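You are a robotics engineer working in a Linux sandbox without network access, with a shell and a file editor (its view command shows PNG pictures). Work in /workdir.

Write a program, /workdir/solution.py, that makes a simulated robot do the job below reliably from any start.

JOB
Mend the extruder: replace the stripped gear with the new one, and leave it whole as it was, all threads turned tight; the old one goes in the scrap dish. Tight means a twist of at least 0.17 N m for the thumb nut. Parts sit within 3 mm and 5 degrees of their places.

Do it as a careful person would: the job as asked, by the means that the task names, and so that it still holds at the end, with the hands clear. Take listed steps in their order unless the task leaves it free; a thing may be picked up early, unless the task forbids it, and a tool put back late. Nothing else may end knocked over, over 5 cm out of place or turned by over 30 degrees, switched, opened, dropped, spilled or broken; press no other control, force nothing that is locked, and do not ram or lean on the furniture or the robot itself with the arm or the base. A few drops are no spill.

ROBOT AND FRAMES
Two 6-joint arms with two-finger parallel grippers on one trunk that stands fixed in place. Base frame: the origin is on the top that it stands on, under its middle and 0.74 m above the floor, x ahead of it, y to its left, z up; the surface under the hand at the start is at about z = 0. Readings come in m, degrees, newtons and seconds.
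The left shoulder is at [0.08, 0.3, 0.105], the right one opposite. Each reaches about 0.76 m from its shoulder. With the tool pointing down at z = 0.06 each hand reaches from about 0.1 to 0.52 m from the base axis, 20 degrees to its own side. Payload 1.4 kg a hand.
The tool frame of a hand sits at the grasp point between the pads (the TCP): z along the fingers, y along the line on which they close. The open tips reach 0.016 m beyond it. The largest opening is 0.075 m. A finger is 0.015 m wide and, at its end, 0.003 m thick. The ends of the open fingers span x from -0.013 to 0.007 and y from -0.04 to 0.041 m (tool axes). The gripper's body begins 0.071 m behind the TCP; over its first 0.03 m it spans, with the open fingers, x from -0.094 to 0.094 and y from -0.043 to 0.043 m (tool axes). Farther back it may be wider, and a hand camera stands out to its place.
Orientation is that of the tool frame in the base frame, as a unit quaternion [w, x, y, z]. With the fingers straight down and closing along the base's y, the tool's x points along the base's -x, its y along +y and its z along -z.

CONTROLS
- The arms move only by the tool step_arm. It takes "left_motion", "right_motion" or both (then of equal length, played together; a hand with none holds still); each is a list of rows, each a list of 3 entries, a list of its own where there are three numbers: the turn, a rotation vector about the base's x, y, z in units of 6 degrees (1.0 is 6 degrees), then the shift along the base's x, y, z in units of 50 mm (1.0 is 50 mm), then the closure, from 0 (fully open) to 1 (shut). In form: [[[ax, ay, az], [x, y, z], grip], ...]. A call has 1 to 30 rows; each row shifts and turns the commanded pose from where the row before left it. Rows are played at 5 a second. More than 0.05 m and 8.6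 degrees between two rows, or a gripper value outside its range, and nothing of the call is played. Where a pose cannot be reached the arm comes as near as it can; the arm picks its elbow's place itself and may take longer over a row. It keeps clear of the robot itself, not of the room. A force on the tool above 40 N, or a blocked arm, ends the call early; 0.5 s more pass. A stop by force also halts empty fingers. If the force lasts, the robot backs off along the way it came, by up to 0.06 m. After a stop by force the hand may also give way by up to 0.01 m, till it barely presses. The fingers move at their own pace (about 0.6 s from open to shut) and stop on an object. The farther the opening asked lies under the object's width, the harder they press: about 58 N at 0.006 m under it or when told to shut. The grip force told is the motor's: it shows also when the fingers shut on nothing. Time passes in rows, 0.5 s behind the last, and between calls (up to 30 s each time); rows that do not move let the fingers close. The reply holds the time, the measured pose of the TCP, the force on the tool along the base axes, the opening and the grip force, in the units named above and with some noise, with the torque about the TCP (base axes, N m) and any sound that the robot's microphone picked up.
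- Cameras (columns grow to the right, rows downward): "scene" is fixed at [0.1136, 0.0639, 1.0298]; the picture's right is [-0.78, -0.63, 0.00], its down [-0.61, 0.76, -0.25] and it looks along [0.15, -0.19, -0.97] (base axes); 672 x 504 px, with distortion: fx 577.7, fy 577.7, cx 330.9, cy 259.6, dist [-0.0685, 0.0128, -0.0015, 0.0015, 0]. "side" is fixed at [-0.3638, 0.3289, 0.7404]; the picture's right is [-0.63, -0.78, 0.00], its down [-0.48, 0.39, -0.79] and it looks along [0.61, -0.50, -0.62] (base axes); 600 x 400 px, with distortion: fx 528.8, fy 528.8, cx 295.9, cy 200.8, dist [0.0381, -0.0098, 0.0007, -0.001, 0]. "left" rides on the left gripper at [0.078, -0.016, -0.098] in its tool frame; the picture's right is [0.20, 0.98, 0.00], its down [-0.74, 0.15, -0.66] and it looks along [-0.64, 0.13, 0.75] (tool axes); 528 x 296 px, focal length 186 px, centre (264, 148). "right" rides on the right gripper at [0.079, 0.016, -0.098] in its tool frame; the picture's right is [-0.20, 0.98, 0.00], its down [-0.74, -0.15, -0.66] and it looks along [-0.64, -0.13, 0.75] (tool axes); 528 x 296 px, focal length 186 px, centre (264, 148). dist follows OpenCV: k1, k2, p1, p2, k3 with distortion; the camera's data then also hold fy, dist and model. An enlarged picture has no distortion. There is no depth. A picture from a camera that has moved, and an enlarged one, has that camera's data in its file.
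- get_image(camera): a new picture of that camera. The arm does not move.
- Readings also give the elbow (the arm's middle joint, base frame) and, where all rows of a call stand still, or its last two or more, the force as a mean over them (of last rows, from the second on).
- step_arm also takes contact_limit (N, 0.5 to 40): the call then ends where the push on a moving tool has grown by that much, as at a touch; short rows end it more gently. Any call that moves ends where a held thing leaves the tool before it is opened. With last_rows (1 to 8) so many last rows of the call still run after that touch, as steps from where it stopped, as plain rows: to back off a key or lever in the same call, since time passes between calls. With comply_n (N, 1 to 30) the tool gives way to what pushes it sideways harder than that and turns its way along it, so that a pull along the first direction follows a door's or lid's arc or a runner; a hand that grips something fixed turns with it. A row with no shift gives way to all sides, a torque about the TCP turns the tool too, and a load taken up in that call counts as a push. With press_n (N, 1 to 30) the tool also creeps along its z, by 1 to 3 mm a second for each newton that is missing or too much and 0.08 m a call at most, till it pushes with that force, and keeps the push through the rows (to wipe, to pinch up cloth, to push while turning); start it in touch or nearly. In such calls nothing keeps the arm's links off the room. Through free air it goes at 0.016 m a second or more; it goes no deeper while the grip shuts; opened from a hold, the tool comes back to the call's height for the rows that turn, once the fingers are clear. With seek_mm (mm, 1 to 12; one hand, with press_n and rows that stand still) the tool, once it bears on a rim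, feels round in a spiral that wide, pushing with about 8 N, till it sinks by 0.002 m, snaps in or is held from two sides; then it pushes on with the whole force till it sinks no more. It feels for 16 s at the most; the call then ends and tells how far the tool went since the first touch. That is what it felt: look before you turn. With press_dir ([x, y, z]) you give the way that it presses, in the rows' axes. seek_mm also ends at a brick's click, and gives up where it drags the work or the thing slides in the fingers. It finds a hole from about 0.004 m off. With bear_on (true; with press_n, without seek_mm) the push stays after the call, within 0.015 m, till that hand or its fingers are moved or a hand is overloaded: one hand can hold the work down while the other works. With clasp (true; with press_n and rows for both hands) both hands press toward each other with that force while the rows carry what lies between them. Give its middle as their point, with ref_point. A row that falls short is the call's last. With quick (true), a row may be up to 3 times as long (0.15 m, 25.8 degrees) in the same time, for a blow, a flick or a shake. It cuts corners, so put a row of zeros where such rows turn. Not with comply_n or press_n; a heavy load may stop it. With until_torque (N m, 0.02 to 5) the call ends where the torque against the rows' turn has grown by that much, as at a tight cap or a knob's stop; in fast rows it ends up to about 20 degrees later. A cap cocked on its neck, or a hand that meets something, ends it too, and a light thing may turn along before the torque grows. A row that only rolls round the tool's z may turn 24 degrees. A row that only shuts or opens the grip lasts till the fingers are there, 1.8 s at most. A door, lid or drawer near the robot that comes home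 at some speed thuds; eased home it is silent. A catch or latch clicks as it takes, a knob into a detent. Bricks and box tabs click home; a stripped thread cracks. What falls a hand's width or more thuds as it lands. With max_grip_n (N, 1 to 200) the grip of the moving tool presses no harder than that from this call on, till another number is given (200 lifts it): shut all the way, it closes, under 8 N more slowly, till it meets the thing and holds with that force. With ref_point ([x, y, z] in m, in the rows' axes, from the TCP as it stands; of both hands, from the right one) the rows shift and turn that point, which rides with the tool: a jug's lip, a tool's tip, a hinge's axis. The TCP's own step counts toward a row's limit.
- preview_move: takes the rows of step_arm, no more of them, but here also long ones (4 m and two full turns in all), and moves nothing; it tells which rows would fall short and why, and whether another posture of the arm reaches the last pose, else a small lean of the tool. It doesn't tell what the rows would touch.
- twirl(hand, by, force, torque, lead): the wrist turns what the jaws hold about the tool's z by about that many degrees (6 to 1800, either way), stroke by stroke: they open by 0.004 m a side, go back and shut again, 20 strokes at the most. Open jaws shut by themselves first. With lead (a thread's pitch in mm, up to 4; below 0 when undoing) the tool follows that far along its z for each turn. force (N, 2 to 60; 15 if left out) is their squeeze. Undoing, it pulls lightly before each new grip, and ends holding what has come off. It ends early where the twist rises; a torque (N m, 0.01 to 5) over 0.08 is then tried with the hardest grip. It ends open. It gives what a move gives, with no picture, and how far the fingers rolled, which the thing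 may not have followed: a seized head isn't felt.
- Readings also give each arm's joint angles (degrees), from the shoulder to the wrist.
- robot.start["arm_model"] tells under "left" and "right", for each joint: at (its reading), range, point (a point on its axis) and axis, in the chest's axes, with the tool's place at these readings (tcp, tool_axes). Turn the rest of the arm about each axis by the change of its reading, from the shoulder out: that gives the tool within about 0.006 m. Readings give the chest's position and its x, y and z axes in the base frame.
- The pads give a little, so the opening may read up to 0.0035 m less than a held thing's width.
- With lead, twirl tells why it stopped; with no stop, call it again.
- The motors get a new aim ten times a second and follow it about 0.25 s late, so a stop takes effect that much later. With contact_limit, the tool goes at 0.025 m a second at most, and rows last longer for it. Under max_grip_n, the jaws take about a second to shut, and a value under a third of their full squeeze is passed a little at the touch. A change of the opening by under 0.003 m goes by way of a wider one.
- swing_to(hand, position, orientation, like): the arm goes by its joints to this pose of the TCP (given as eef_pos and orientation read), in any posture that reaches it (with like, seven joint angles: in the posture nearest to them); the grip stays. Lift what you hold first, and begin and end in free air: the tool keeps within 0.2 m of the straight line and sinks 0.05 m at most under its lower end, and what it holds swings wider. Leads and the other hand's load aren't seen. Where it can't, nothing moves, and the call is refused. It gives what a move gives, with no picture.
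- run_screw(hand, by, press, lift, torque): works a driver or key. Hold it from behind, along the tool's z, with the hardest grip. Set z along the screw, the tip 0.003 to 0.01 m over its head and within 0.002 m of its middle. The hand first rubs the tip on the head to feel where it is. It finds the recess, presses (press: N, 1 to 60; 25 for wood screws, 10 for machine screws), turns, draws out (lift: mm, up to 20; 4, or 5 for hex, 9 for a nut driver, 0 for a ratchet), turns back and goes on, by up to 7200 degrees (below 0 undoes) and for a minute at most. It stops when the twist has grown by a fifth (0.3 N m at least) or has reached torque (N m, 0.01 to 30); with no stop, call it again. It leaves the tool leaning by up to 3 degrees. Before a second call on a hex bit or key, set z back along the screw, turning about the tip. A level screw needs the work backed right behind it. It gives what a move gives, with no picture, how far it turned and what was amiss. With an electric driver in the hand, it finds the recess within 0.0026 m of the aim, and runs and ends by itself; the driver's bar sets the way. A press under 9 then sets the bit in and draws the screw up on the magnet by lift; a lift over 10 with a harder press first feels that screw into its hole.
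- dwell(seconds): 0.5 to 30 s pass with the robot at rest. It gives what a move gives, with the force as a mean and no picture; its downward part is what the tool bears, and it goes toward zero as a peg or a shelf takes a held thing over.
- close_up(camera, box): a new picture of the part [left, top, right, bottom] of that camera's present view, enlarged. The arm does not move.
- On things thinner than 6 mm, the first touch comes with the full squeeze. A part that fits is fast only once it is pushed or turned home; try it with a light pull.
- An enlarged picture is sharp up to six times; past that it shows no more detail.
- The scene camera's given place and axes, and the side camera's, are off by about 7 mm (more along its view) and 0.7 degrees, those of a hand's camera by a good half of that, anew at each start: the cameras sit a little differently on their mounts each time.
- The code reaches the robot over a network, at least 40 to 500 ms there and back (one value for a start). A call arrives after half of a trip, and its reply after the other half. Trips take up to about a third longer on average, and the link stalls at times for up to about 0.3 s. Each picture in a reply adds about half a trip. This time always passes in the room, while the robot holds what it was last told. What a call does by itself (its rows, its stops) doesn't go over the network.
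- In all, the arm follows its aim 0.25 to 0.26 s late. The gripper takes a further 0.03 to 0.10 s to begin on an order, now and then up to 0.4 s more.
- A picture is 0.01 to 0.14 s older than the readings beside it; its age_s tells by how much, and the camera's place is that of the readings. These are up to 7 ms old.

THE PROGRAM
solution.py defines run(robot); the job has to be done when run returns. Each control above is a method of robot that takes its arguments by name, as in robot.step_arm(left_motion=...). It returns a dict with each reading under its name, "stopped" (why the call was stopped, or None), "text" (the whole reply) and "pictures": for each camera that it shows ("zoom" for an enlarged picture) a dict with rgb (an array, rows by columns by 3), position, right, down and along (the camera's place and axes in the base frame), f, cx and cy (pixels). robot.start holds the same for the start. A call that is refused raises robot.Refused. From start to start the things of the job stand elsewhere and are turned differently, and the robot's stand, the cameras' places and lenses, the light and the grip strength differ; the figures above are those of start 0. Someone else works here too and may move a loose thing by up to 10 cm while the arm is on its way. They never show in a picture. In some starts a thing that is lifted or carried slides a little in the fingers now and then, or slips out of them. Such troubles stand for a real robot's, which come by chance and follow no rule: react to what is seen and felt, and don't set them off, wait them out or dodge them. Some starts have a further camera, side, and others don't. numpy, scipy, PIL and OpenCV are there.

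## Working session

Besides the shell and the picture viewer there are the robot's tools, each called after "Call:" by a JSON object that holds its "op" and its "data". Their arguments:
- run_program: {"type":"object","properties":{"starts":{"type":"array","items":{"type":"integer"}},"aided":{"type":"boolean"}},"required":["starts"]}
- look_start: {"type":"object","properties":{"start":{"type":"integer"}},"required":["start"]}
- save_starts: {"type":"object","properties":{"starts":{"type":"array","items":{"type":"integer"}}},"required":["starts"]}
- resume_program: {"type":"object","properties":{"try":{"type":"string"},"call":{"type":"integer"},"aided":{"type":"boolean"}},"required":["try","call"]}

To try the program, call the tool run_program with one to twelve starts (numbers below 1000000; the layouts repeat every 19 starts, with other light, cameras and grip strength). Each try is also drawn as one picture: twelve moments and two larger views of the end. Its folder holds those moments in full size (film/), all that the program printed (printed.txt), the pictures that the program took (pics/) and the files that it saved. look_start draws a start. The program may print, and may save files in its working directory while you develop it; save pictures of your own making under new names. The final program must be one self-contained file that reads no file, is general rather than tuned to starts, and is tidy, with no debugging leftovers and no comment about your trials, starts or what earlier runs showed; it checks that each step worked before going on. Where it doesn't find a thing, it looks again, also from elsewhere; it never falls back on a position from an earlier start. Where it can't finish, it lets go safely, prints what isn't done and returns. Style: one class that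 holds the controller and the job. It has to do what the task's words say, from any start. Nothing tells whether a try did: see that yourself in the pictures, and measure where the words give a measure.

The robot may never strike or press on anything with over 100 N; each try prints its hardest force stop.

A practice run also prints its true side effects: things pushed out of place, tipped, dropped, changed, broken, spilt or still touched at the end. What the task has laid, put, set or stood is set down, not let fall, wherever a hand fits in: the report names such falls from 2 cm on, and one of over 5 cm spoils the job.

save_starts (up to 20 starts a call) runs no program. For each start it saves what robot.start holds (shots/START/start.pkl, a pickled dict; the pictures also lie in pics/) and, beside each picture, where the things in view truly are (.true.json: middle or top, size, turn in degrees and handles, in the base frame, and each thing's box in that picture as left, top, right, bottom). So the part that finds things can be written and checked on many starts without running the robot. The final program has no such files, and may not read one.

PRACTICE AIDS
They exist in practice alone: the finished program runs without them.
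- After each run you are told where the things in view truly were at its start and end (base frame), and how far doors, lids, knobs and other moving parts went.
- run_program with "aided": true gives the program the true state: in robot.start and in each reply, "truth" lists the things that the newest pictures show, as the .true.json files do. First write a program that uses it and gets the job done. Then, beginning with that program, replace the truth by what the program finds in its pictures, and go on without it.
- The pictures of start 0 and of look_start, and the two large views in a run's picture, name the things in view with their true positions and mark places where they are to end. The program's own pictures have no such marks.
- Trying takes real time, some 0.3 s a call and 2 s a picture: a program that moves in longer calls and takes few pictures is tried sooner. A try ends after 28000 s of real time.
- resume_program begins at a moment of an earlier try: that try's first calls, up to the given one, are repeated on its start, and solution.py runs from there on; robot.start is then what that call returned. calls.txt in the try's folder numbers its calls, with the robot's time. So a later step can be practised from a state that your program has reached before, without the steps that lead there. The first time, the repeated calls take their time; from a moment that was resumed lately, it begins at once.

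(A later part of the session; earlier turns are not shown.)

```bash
                 *(Solid(*each.points[0, :2], 0.08, None, 0, 0.4) for each in self.arms)]
        other = apply(self.other(arm).rest, corners(Solid(0, 0, 0.105, 0.09, -0.3, 0.025)))
        return [faces(body) for body in (*self.bodies(without), *map(corners, robot), other)]

    def hand_points(self, opening):
        finger = self.finger_skin + (0, opening / 2, 0)
        return np.vstack([finger, finger * (1, -1, 1), self.hand_skin])

    def clearance(self, arm, tool, obstacles):
        """How far the hand, as it is now and with what it holds, would be from any obstacle."""
        points = self.hand_points(max(arm.opening, self.width(arm)))
        if arm.holds:
            points = np.vstack([points, *(apply(arm.holds.in_hand, solid_skin(solid)) for solid in arm.holds.solids)])
        return gaps(obstacles, apply(tool, points)).min()

    def working_room(self, tool, part, obstacles):
        """The clearance of a hand opened round a part. The fingertips, which the camera
        guides, need less of it than the rest."""
        points = self.hand_points(part.kind.width + 0.016)
        return (gaps(obstacles, apply(tool, points)) * np.interp(points[:, 2], (-0.01, 0.016), (1, 4))).min()

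    def above(self, arm, tool, least=0.02):
        """The lowest pose over a given one from which the hand can move freely."""
        obstacles = self.obstacles(arm)
        raised = [shift(z=height) @ tool for height in np.arange(least, 0.2 - tool[2, 3], 0.005)] or [tool]
        rooms = np.minimum([self.clearance(arm, each, obstacles) for each in raised], 0.014)
        goal = self.leaning(arm, raised[np.argmax(rooms > rooms.max() - 0.001)])
        if goal is None:
            raise Trouble(f"the {arm.name} hand does not get over {tool[:3, 3].round(3)}")
        return goal

    def ways(self, arm, goal):
        """Ways to a pose as lists of joint readings: the low and direct ones first."""
        ends = self.aim(arm), goal
        last = self.joints_for(arm, goal, 0.5)
        if last is None:
            raise Trouble(f"the {arm.name} hand does not reach {goal[:3, 3].round(3)}")
        for pulled_in in (False, True):
            for height in (0.06, 0.10, 0.135, 0.16, 0.19):
                vias = [end.copy() for end in ends]
                for via in vias:
                    via[2, 3] = max(via[2, 3], height)
                if pulled_in:
                    middle = np.mean([self.bearing(arm, end[:3, 3]) for end in ends])
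                    position = np.r_[arm.points[0, :2], height] + about_z(middle) @ [0.22, 0, 0]
                    vias.insert(1, pointing_down(position, middle))
                vias = [self.leaning(arm, via) for via in vias]
                if all(via is not None for via in vias):
                    yield [*(self.joints_for(arm, via) for via in vias), last]
        yield [last]

    def travel(self, arm, goal):
        """Go to a pose through free air, by the first way that keeps well clear of everything."""
        self.go_to_rest(self.other(arm))
        self.go_round(arm, goal)

    def go_round(self, arm, goal):
        obstacles = self.obstacles(arm)
        wanted = 0.013 if arm.calibrated else 0.025
        ends = [self.clearance(arm, end, obstacles) for end in (self.aim(arm), goal)]
        best = np.inf, None, None
        for way in self.ways(arm, goal):
            stations = [a + (b - a) * k for a, b in zip([arm.aim, *way], way)
                        for k in np.linspace(0, 1, int(np.abs(b - a).max() / 0.04) + 2)[1:]]
            rooms = np.array([self.clearance(arm, self.tool_at(arm, angles), obstacles) for angles in stations])
            lack = (np.maximum(wanted - rooms, 0) ** 2).sum()
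            if lack < best[0]:
                best = lack, way, rooms.min()
            if rooms.min() > min(wanted, *ends) - 0.001 and np.sum(rooms < wanted) < 8:
                best = lack, way, rooms.min()
                break
        if best[2] < min(0.004, ends[0] - 0.002):
            raise Trouble(f"no clear way leads the {arm.name} hand to {goal[:3, 3].round(3)}")
        self.follow(arm, best[1])

    def go_to_rest(self, arm):
        if not arm.resting:
            self.go_round(arm, arm.rest)
            arm.resting = True

    # Choosing grips and places

    @staticmethod
    def grip_on(part, lean=0, roll=0):
        """A part's pose in a hand that grips it, with the fingers leaning forward by some degrees."""
        rotation = about_z(roll) @ turn([0, -np.radians(lean), 0]) @ DOWN
        contact = np.array([0, 0, part.kind.grip - 0.01 + 0.005 * abs(np.sin(np.radians(lean)))])
        return inverse(pose(rotation, contact - 0.01 * rotation[:, 2]))

    def best_pose(self, arm, part, places, in_hand, obstacles, lift=0.02, least=0.005):
        """Of some poses of a part, the one at which a hand that holds it so has most room,
        and can lift it. Returns the tool's pose there, or None."""
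        best, best_merit = None, -np.inf
        for place in places:
            tool = place @ inverse(in_hand)
            roll = (heading(tool @ pose(DOWN)) - self.bearing(arm, tool[:3, 3]) + 180) % 360 - 180
            penalty = 0.006 * (roll / 100) ** 2
            if abs(roll) > 135 or 0.02 - penalty <= best_merit:
                continue
            room = self.working_room(tool, part, obstacles)
            merit = min(room, 0.02) - penalty
            if room > least and merit > best_merit and all(
                    self.joints_for(arm, shift(z=z) @ tool, 3) is not None for z in (lift, 0)):
                best, best_merit = tool, merit
        return best

    @staticmethod
    def all_round(part, where):
        """The poses that are the same to a part as a given one."""
        return [where] if part.kind is COVER else [where @ turned(yaw) for yaw in range(0, 360, 10)]

    def seat_pose(self, arm, part, in_hand):
        """The tool's pose when it holds a part on its seat, or None if it cannot."""
        return self.best_pose(arm, part, self.all_round(part, self.extruder @ part.seat), in_hand,
                              self.obstacles(arm, part), lift=part.kind.pin + 0.005)

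    def dish_pose(self, arm, part, in_hand):
        """The tool's pose when it holds a part on the floor of the dish, or None if it cannot."""
        obstacles = self.obstacles(arm, part)
        for x, y in ((0, 0), (0.018, 0), (-0.018, 0), (0, 0.01), (0, -0.01)):
            places = self.all_round(part, self.dish.pose @ shift(x, y, DISH_FLOOR))
            tool = self.best_pose(arm, part, places, in_hand, obstacles, lift=0.035, least=0.01)
            if tool is not None:
                return tool
        return None

    def useful_grips(self, arm, part):
        """The grips with which a hand can bring a part to where it has to go."""
        if part is self.old_gear:
            grips = (self.grip_on(part, lean) for lean in (0, 12, 24, -15))
            return [grip for grip in grips if self.dish_pose(arm, part, grip) is not None]
        grips = (self.grip_on(part, 0, roll) for roll in ((0, 180) if part.kind is COVER else (0,)))
        return [grip for grip in grips if arm is self.worker and self.seat_pose(arm, part, grip) is not None]

    def free_places(self, part):
        """Poses for a part on bare table, the roomiest and those near the extruder first."""
        obstacles = self.obstacles(self.worker, part)
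        table = colours(self.overview)["table"]
        footprint = np.vstack(part.pattern) * (1, 1, 0)
        places = [pose(about_z(yaw), (x, y, 0)) for x in np.arange(0.06, 0.46, 0.02) for y in np.arange(-0.4, 0.41, 0.02)
                  for yaw in (range(0, 180, 30) if part.kind is COVER else (0,))]
        points = np.array([apply(place, footprint) for place in places])
        bare = sample(table, pixels(self.overview, apply(inverse(self.overview["pose"]), points))).mean(1) > 0.97
        merits = {i: min(gaps(obstacles, points[i] + (0, 0, 0.004)).min(), 0.045)
                  - 0.05 * np.linalg.norm(places[i][:2, 3] - self.extruder[:2, 3]) for i in np.flatnonzero(bare)}
        return [places[i] for i in sorted(merits, key=merits.get, reverse=True) if merits[i] > 0]

    def parking_pose(self, arm, taker):
        """The tool's pose for setting its part down where a hand, `taker`, can take it up well."""
        part = arm.holds
        obstacles, takers_obstacles = self.obstacles(arm, part), self.obstacles(taker, part)
        grips = self.useful_grips(taker, part)
        places = [place for place in self.free_places(part)
                  if all(0.18 < np.linalg.norm(place[:2, 3] - each.points[0, :2]) < reach
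                         for each, reach in ((arm, 0.55), (taker, 0.42)))]
        for least in (0.018, 0.008):
            for place in places[:150]:
                for where in [place, place @ turned(180)] if part.kind is COVER else [place]:
                    around = self.all_round(part, where)[::2]
                    tool = self.best_pose(arm, part, around, part.in_hand, obstacles, 0.03, least)
                    if tool is not None and any(self.best_pose(taker, part, around, grip, takers_obstacles, 0.04, least)
                                                is not None for grip in grips):
                        return tool
        raise Trouble(f"there is no free place for the {part.name}")

    def swing(self, arm, nut):
        """The least and the greatest heading between which a hand can turn a nut."""
        obstacles = self.obstacles(arm, nut)
        middle = apply(self.extruder @ nut.seat, (0, 0, NUT.grip))
        runs = [[]]
        for yaw in self.bearing(arm, middle) + np.arange(-120, 121, 10):
            tool = pointing_down(middle, yaw)
            if self.working_room(tool, nut, obstacles) > 0.008 and all(
                    self.joints_for(arm, shift(z=z) @ tool, 3) is not None for z in (0, NUT.pin + 0.007)):
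                runs[-1].append(yaw)
            else:
                runs.append([])
        run = max(runs, key=len)
        if len(run) < 5:
            raise Trouble(f"there is no room to turn the {nut.name}")
        spare = max(run[-1] - run[0] - 170, 0) / 2
        return run[0] + spare, run[-1] - spare

E
cat > src/60_handle.py <<'E'
    # Taking hold and letting go

    def calibrate(self, arm):
        """Learn where a hand's camera sits, and the arm's errors from three views of the extruder."""
        self.go_to_rest(self.other(arm))
        obstacles = self.obstacles(arm)
        ahead = self.bearing(arm, self.extruder[:3, 3])
        views, tips_found = 0, False
        arm.opening = FULL_OPENING
        for attempt, roll in enumerate((0, 40, -40, 20, -20, 60, -60)):
            if not tips_found:
                self.go_round(arm, shift(z=-0.02 * (attempt % 4)) @ arm.rest @ turned(roll))
                tips_found = self.find_fingertips(arm)
        if not tips_found:
            raise Trouble(f"the {arm.name} camera does not make out its fingertips")
        for roll in (0, 45, -45, 20, -20, 70, -70):
            for back in np.arange(0, 0.2, 0.03):
                position = apply(self.extruder, (0, 0, 0.165)) - about_z(ahead + roll) @ [back, 0, 0]
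                view = self.leaning(arm, pointing_down(position, ahead + roll), 16)
                if view is not None and self.clearance(arm, view, obstacles) > 0.028:
                    self.go_round(arm, view)
                    self.sight_extruder(arm)
                    views, arm.calibrated = views + 1, True
                    break
            if views == 3:
                break
        arm.calibrated = True

    def reach_round(self, arm, part, tool):
        """Bring the open fingers round a part, guided by the camera."""
        def look():
            if not part.mounted:
                self.sight_lying(arm, part)
            else:
                self.sight_extruder(arm)
            return self.where(part) @ on_part

        on_part = inverse(self.where(part)) @ tool
        arm.opening = part.kind.width + 0.016
        self.travel(arm, self.above(arm, tool))
        self.settle(arm, shift(z=0.02) @ look(), 0.0015)
        self.settle(arm, look(), 0.001)
        self.settle(arm, look(), 0.001)

    def take_hold(self, arm, part):
        """Shut the fingers on a part that is between them."""
        roll = 0 if part.kind is COVER else heading(self.tool(arm) @ pose(DOWN)) - heading(self.where(part))
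        in_hand = inverse(self.tool(arm)) @ self.where(part) @ turned(roll)
        in_hand[1, 3] = 0
        self.set_opening(arm, 0, rest=2)
        if not -0.004 < self.width(arm) - part.kind.width < 0.002:
            self.set_opening(arm, part.kind.width + 0.016)
            part.pose = None
            raise Trouble(f"the fingers did not shut on the {part.name}")
        arm.holds, part.in_hand, part.pose, part.mounted = part, in_hand, None, False

    def let_go(self, arm):
        """Open the fingers round the part that they hold, without pressing on it."""
        part = arm.holds
        self.relax(arm)
        arm.holds = None
        self.set_opening(arm, part.kind.width + 0.014)

    def pick_up(self, arm, part, tool):
        self.reach_round(arm, part, tool)
        self.take_hold(arm, part)
        self.rise(arm, 0.02)
        self.sight_held(arm)

    def set_down(self, arm, tool):
        """Stand the held part on the table or in the dish, and let go of it."""
        part = arm.holds
        where = tool @ part.in_hand
        self.travel(arm, self.above(arm, tool))
        self.sight_held(arm)
        for height, within in ((0.02, 0.004), (0.006, 0.002)):
            self.settle(arm, shift(z=height) @ where @ inverse(part.in_hand), within)
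        if not self.lower(arm, 0.02):
            raise Trouble(f"the {part.name} meets nothing to stand on")
        stands = self.tool(arm) @ part.in_hand
        part.pose = pose(about_z(heading(stands)), (*stands[:2, 3], where[2, 3]))
        self.let_go(arm)
        self.rise(arm, 0.025)
        self.sight_lying(arm, part)

    def park(self, arm, taker):
        self.look_round()
        self.set_down(arm, self.parking_pose(arm, taker))

    def fetch(self, part, takers):
        """Get a part into one of some hands, gripped so that this hand can bring it to where it
        has to go. A part that lies awkwardly is first moved to a better place. Returns that hand's arm."""
        for _ in range(3):
            if part.pose is None:
                self.find(part)
            else:
                self.look_round()
            useful = [(arm, grip) for arm in takers for grip in self.useful_grips(arm, part)]
            if not useful:
                raise Trouble(f"no hand gets to the place for the {part.name}")
            others = [(arm, self.grip_on(part, lean, roll)) for lean in (0, 15, -15, 30, -30) for arm in self.arms
                      for roll in ((0, 180) if part.kind is COVER else (0,))]
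            for number, (arm, grip) in enumerate(useful + others):
                tool = self.best_pose(arm, part, self.all_round(part, part.pose), grip, self.obstacles(arm, part),
                                      least=0.008)
                if tool is not None:
                    break
            else:
                raise Trouble(f"no hand gets at the {part.name}")
            if not arm.calibrated:
                self.calibrate(arm)
            self.pick_up(arm, part, tool)
            if number < len(useful):
                return arm
            self.park(arm, useful[0][0])
        raise Trouble(f"the {part.name} cannot be gripped well")

    # Pins and threads

    def draw_off(self, arm, part):
        """Draw the held part up off its pin. Returns False, and stays down, if it holds fast."""
        start, free = self.aim(arm), self.push(arm)
        for height in np.arange(0.005, part.kind.pin - part.raised + 0.01, 0.005):
            self.move(arm, shift(z=height) @ start, touching=True)
            if free - self.push(arm) > (12 if part.kind is NUT else 28):
                self.move(arm, start, touching=True)
                return False
        arm.aim, part.raised = arm.angles, 0.0
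        return True

    def stroke(self, arm, nut, yaw, opening, height=0.0, **options):
        """Set the fingers to an opening, and then turn the hand about a nut to a heading."""
        arm.opening = opening
        middle = apply(self.where(nut), (0, 0, NUT.grip + height))
        return self.move(arm, pointing_down(middle, yaw), grip_first=True, **options)

    def turn_nut(self, arm, nut, start, end, **options):
        """Turn a nut by one stroke between two headings. Returns whether a torque limit ended it."""
        rise = PITCH * (end - start) / 360
        stopped = self.stroke(arm, nut, end, NUT.width - 0.005, rise - 0.001 * (end < start), roll=0.28, rest=0,
                              touching=True, **options)
        if abs(self.width(arm) - NUT.width) > 0.003:
            raise Trouble(f"the fingers do not hold the {nut.name}")
        nut.raised = np.clip(nut.raised + rise * (not stopped), 0, NUT.stop)
        return stopped

    def wind_back(self, arm, nut, yaw, look=False):
        """Open the fingers, and turn back round a nut for the next stroke."""
        self.stroke(arm, nut, yaw, NUT.width + 0.012, roll=0.3, rest=1)
        if look and not self.sight_mounted(arm, nut):
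            raise Trouble(f"the {nut.name} does not sit straight on its stud")

    def unscrew(self, arm, nut):
        """Undo a nut, and draw it off its stud."""
        low, high = self.swing(arm, nut)
        self.reach_round(arm, nut, pointing_down(apply(self.where(nut), (0, 0, NUT.grip)), low))
        for count in range(1, int(12 * 360 / (high - low))):
            free = nut.raised > NUT.stop - 0.0004
            self.turn_nut(arm, nut, low, high)
            if free:
                self.take_hold(arm, nut)
                if self.draw_off(arm, nut):
                    return
                arm.holds, nut.mounted = None, True
            self.wind_back(arm, nut, low, look=count % 4 == 0)
        raise Trouble(f"the {nut.name} does not come off")

    def screw_down(self, arm, nut):
        """Run a nut down its thread and turn it tight, beginning with the fingers round it."""
        low, high = self.swing(arm, nut)
        for count in range(int(12 * 360 / (high - low))):
            self.wind_back(arm, nut, high, look=count % 4 == 0)
            if self.turn_nut(arm, nut, high, low, until_torque=0.2) or self.twist(arm) > 0.2:
                self.wind_back(arm, nut, high, look=True)
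                if self.tighten(arm, nut, high, low):
                    return
        raise Trouble(f"the {nut.name} does not get tight")

    def tighten(self, arm, nut, high, low):
        """Turn a nut in small steps, reading the twist. Returns whether it has got tight."""
        self.settle(arm, pointing_down(apply(self.where(nut), (0, 0, NUT.grip)), high), 0.001)
        self.set_opening(arm, 0, rest=2)
        yaw, twists = high, [0.0]
        while yaw > max(low, high - (100 if max(twists) > 0.18 else 45)):
            yaw -= 10 if twists[-1] < 0.2 else 5
            self.move(arm, pointing_down(self.aim(arm)[:3, 3], yaw), touching=True)
            first = self.twist(arm)
            self.set_opening(arm, 0)
            twists.append((first + self.twist(arm)) / 2)
            if twists[-1] > 0.25 and nut.raised > 0.0012:
                self.relax(arm)
                raise Trouble(f"the {nut.name} jams before it is down")
            slipping = len(twists) > 5 and min(twists[-5:]) > TIGHT_ENOUGH
            if twists[-1] > TIGHT or slipping:
                print(f"The {nut.name} is tight, at {twists[-1]:.2f} N m on the wrist.")
                return True
        return False

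    def line_up(self, arm, part, where):
        """Bring the held part to a pose over its pin, checking with the camera."""
        for _ in range(3):
            self.sight_held(arm)
            self.sight_extruder(arm)
            tool = where @ inverse(part.in_hand)
            miss = difference(tool, self.tool(arm))
            if np.hypot(*miss[:2]) < 0.0006 and abs(miss[2]) < 0.0015 and np.linalg.norm(miss[3:]) < 0.015:
                return
            self.settle(arm, tool, 0.0005)

    def held_height(self, arm, part):
        """How far over its seat the held part is."""
        self.relax(arm)
        self.sight_held(arm)
        self.sight_extruder(arm)
        return (inverse(self.extruder @ part.seat) @ self.tool(arm) @ part.in_hand)[2, 3]

    def lead_on(self, arm, part, tool):
        """Lead the held part onto its pin, and down as far as it slides."""
        kind = part.kind
        seated = self.extruder @ part.seat
        if kind is not COVER:
            seated = seated @ turned(heading(tool @ part.in_hand) - heading(seated))
        over = shift(z=kind.pin + 0.004) @ seated
        self.travel(arm, self.above(arm, over @ inverse(part.in_hand), least=0.008))
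        self.sight_held(arm)
        self.sight_extruder(arm)
        self.settle(arm, shift(z=0.003) @ over @ inverse(part.in_hand), 0.001)
        for x, y in ((0, 0), (0, 0), (1, 0), (-1, 0), (0, 1), (0, -1), (1, 1), (-1, -1), (1, -1), (-1, 1)):
            self.line_up(arm, part, over @ shift(0.0011 * x, 0.0011 * y))
            self.lower(arm, kind.pin + 0.014, force=9 if kind is KNOB else 6)
            height = self.held_height(arm, part)
            for wiggle in (4, -8, 8, -4, 10, -10):
                if height < kind.stop + 0.001 or height > kind.pin - 0.0015:
                    break
                self.lower(arm, height + 0.008, force=10)
                self.move(arm, self.aim(arm) @ turned(wiggle / (8 if kind is COVER else 1)), touching=True)
                self.lower(arm, height + 0.004, force=4)
                height = self.held_height(arm, part)
            if height < kind.stop + 0.001:
                return
            part.raised = min(height, kind.pin)
            if not self.draw_off(arm, part):
                break
        raise Trouble(f"the {part.name} does not go onto its pin")

E
cat > src/70_job.py <<'E'
    # The job

    def survey(self):
        """Draw the arms back, and find the extruder, the dish and the new gear."""
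        self.find_fixtures(self.scene_picture())
        for arm in self.arms:
            self.go_to_rest(arm)
        for outward in (0, 15, 30):
            for arm in self.arms if outward else ():
                foot = shift(*arm.points[0])
                self.go_round(arm, foot @ turned(outward * np.sign(foot[1, 3])) @ inverse(foot) @ arm.rest)
            self.overview = self.scene_picture()
            self.find_fixtures(self.overview)
            if self.extruder is not None and self.measure_extruder():
                break
        else:
            raise Trouble("the extruder is nowhere to be seen")
        self.worker = min(self.arms, key=lambda arm: np.linalg.norm(self.extruder[:2, 3] - arm.points[0, :2]))
        for thing in (self.dish, self.new_gear):
            if not self.spot(self.overview, thing):
                self.find(thing)
        self.calibrate(self.worker)

    def pull_off(self, part):
        """Get a mounted part off its pin and into the working hand."""
        arm = self.worker
        if part.kind is NUT:
            self.unscrew(arm, part)
        else:
            grips = self.useful_grips(arm, part) if part.kind is COVER else [self.grip_on(part)]
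            tool = self.seat_pose(arm, part, grips[0]) if grips else None
            if tool is None:
                raise Trouble(f"the hand does not get at the {part.name}")
            self.reach_round(arm, part, shift(z=part.raised) @ tool)
            self.take_hold(arm, part)
            if not self.draw_off(arm, part):
                part.mounted = True
                self.let_go(arm)
                raise Trouble(f"the {part.name} holds fast")
        self.sight_held(arm)

    def take_off(self, part):
        """Take a part off the extruder, and set it aside."""
        if part.mounted:
            self.pull_off(part)
        for arm in self.arms:
            if arm.holds:
                self.park(arm, self.worker)
        if part.pose is None:
            self.find(part)

    def scrap(self, part):
        """Take a part off the extruder, and stand it in the dish."""
        if part.mounted:
            self.pull_off(part)
        arm = next((arm for arm in self.arms if arm.holds), None)
        self.look_round()
        if self.dish.pose is None:
            self.find(self.dish)
        if arm and self.dish_pose(arm, part, part.in_hand) is None:
            self.park(arm, self.other(arm) if self.useful_grips(self.other(arm), part) else arm)
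            arm = None
        if arm is None and part.pose is None:
            self.find(part)
        if arm or not self.floor_at(part.pose[:3, 3]):
            arm = arm or self.fetch(part, self.arms)
            self.travel(arm, self.above(arm, self.dish_pose(arm, part, part.in_hand), least=0.04))
            before = self.dish.pose
            if not self.spot(self.hand_picture(arm), self.dish):
                self.dish.pose = None
                raise Trouble("the dish is not where it was")
            if self.dish.pose is not before:
                raise Trouble("the dish has been moved")
            self.set_down(arm, self.dish_pose(arm, part, part.in_hand))
        if not self.floor_at(part.pose[:3, 3]):
            raise Trouble(f"the {part.name} is not in the dish")

    def put_on(self, part):
        """Put a part on its seat; a nut is turned tight."""
        arm = self.worker
        if part.mounted:
            self.pull_off(part)
        for each in self.arms:
            if each.holds and (each is not arm or tilt(part.in_hand) > 6
                               or self.seat_pose(arm, part, part.in_hand) is None):
                self.park(each, arm)
        if not arm.holds:
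            self.fetch(part, [arm])
        if part.kind is NUT:
            low, high = self.swing(arm, part)
            tool = pointing_down(apply(self.extruder @ part.seat, (0, 0, NUT.grip)), high)
        else:
            tool = self.seat_pose(arm, part, part.in_hand)
        if tool is None:
            raise Trouble(f"the {part.name} is not gripped well")
        self.lead_on(arm, part, tool)
        if part.kind is KNOB:
            self.lower(arm, 0.012, force=13)
        part.mounted, part.raised = True, part.kind.stop
        self.let_go(arm)
        if part.kind is NUT:
            self.screw_down(arm, part)
            self.relax(arm)
            self.set_opening(arm, NUT.width + 0.014)
        self.rise(arm, 0.02)
        if not self.sight_mounted(arm, part) or part.raised > 0.0012:
            raise Trouble(f"the {part.name} is not down on its seat")
        part.raised = 0.0

    def finish(self):
        """Draw the hands clear, and see that the old gear is still in the dish."""
        for arm in self.arms:
            self.go_to_rest(arm)
        self.look_round()
        if not self.floor_at(self.old_gear.pose[:3, 3]):
            self.scrap(self.old_gear)
            for arm in self.arms:
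                self.go_to_rest(arm)

    def back_off(self, part):
        """After a trouble, get the hands clear, and see whether a lost part has stayed on its pin."""
        for arm in self.arms:
            if arm.resting or self.extruder is None:
                continue
            self.relax(arm)
            if not arm.holds:
                self.set_opening(arm, max(arm.opening, self.width(arm) + 0.012 * (arm.opening < self.width(arm))))
            self.move(arm, self.above(arm, self.tool(arm), least=0.01), pace=0.01)
            lost = part and not (part.mounted or arm.holds or part.pose is not None)
            if lost and arm is self.worker and np.linalg.norm(
                    (inverse(self.extruder @ part.seat) @ self.tool(arm))[:2, 3]) < 0.02:
                part.mounted, part.raised = True, part.kind.stop
                part.mounted = self.sight_mounted(arm, part)

    def attempt(self, step, *parts):
        """Do a step of the job, and take it up again where it goes wrong."""
        failure = None
        for _ in range(8):
            try:
                if failure:
                    self.back_off(parts[0] if parts else None)
                return step(*parts)
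            except (Trouble, self.robot.Refused) as trouble:
                print(f"Trouble: {trouble}.")
                failure = trouble
        raise Trouble(failure)

    def give_up(self):
        """Set down whatever is held, and draw the hands clear as far as that can be done."""
        for arm in self.arms:
            for step in (lambda: self.back_off(None), lambda: arm.holds and self.park(arm, self.worker),
                         lambda: self.go_to_rest(arm)):
                try:
                    step()
                except (Trouble, self.robot.Refused) as trouble:
                    print(f"Trouble: {trouble}.")

    def run(self):
        steps = [("find the things", self.survey)]
        steps += [(f"take off the {part.name}", self.take_off, part) for part in (self.knob, *self.nuts, self.cover)]
        steps += [("put the stripped gear in the scrap dish", self.scrap, self.old_gear)]
        steps += [(f"put on the {part.name}", self.put_on, part)
                  for part in (self.new_gear, self.cover, *self.nuts, self.knob)]
        steps += [("draw the hands clear", self.finish)]
        for number, (name, *step) in enumerate(steps):
            try:
                self.attempt(*step)
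            except Trouble:
                self.give_up()
                print("Not done: " + "; ".join(step[0] for step in steps[number:]) + ".")
                return
            print(f"Done: {name}.")


E
cat > src/90_run.py <<'E'
def run(robot):
    ExtruderRepair(robot).run()
E
cat > t9.py <<'E'
from off import *
src=''.join(open(f).read() for f in sorted(glob.glob('src/[2-8]*.py'))); exec(src)
class R:
    def __init__(s,d): s.start=d
    def close_up(s,camera,box):
        p=undist(s.start['pictures'][camera]); k=672/(box[2]-box[0]); q=dict(p)
        q['rgb']=cv2.resize(p['rgb'][box[1]:box[3],box[0]:box[2]],None,fx=k,fy=k,interpolation=cv2.INTER_CUBIC); q['f']=p['f']*k; q['cx']=(p['cx']-box[0])*k; q['cy']=(p['cy']-box[1])*k
        return {'pictures':{'zoom':q}}
class J(ExtruderRepair):
    def locate(s,*a):
        r=super().locate(*a); s.sc.append(round(float(r[1]),2)); return r
if __name__=='__main__':
  for n in range(19):
    d,T=start(n); t=time.time(); j=J(R(d)); j.sc=[]; p=j.scene_picture(); j.find_fixtures(p)
    ok=j.extruder is not None and j.measure_extruder()
    j.spot(p,j.dish); j.spot(p,j.new_gear)
    def e(w,name,mod=360): return None if w is None else (*((w[:2,3]-T[name]['centre'][:2])*1000).round().astype(int).tolist(),round((heading(w)-T[name]['yaw']+mod/2)%mod-mod/2))
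    print(n,j.sc,ok,'L',e(j.easel,'leaflet'),'E',e(j.extruder,'extruder cover'),'D',e(j.dish.pose,'scrap dish',180),'G',e(j.new_gear.pose,'new gear',1),round(time.time()-t,1))
E
python3 t9.py
```

```text
0 [0.94, 0.79, 0.8, 0.95] True L (-5, 6, 0) E (-3, 7, 0) D (-3, 7, -1) G (-3, 7, 0) 1.2
1 [0.63, 0.76, 0.77, 0.92] True L (1, 4, 2) E (0, 6, 1) D (5, 4, 0) G (1, 6, 0) 1.3
2 [0.54, 0.19, 0.81, 0.96] False L (-110, -93, 92) E None D (-5, -1, 1) G (-8, 0, 0) 0.4
3 [0.67, 0.78, 0.75, 0.93] True L (-10, 2, 1) E (-11, -2, 0) D (-10, -6, 0) G (-10, -3, 0) 1.2
4 [0.91, 0.75, 0.76, 0.91] True L (-1, -5, 0) E (-2, 0, 0) D (-4, -2, -1) G (-2, -1, 0) 1.1
5 [0.62, 0.31, 0.75, 0.94] False L (10, -128, 74) E None D (0, 16, -1) G (0, 18, 0) 0.4
6 [0.59, 0.68, 0.78, 0.93] True L (-11, -65, 2) E (-12, -11, 0) D (-9, -14, 1) G (-11, -11, 0) 1.1
7 [0.87, 0.79, 0.81, 0.84] True L (-10, -13, 1) E (-13, -12, 0) D (-9, -14, 1) G (-10, -11, 0) 1.2
8 [0.95, 0.75, 0.83, 0.98] True L (-4, 6, 0) E (-4, 8, -1) D (-6, 5, -1) G (-5, 6, 0) 1.1
9 [0.91, 0.77, 0.74, 0.97] True L (-2, 3, 0) E (-6, -2, 1) D (0, -6, 2) G (-4, -4, 0) 1.0
10 [0.71, 0.85, 0.79, 0.95] True L (14, 8, 0) E (11, 10, -1) D (10, 8, 0) G (12, 8, 0) 1.3
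11 [0.93, 0.73, 0.73, 0.9] True L (-3, -5, 0) E (-4, -5, 0) D (-3, -5, 0) G (-2, -4, 0) 1.9
12 [0.69, 0.77, 0.77, 0.91] True L (-2, -4, 1) E (-1, 1, 0) D (0, 0, 0) G (-1, -1, 0) 1.2
13 [0.89, 0.83, 0.78, 0.94] True L (-6, -3, 0) E (-4, 5, -1) D (-4, 4, 0) G (-3, 4, 0) 1.2
14 [0.69, 0.82, 0.76, 0.97] True L (-14, -1, 2) E (-10, 1, 0) D (-11, 3, -1) G (-11, 2, 0) 1.2
15 [0.86, 0.83, 0.8, 0.9] True L (-7, -26, 0) E (-8, -21, 0) D (-6, -21, 0) G (-8, -21, 0) 1.1
16 [0.77, 0.79, 0.76, 0.89] True L (13, -3, 1) E (11, 0, 0) D (10, 1, 1) G (11, 0, 0) 1.2
17 [0.89, 0.74, 0.7, 0.88] True L (12, 1, 0) E (14, 3, 0) D (14, 3, -1) G (14, 4, 0) 1.2
18 [0.82, 0.81, 0.81, 0.96] True L (8, 2, 1) E (6, 5, 0) D (7, 3, -1) G (6, 5, 0) 1.2
```

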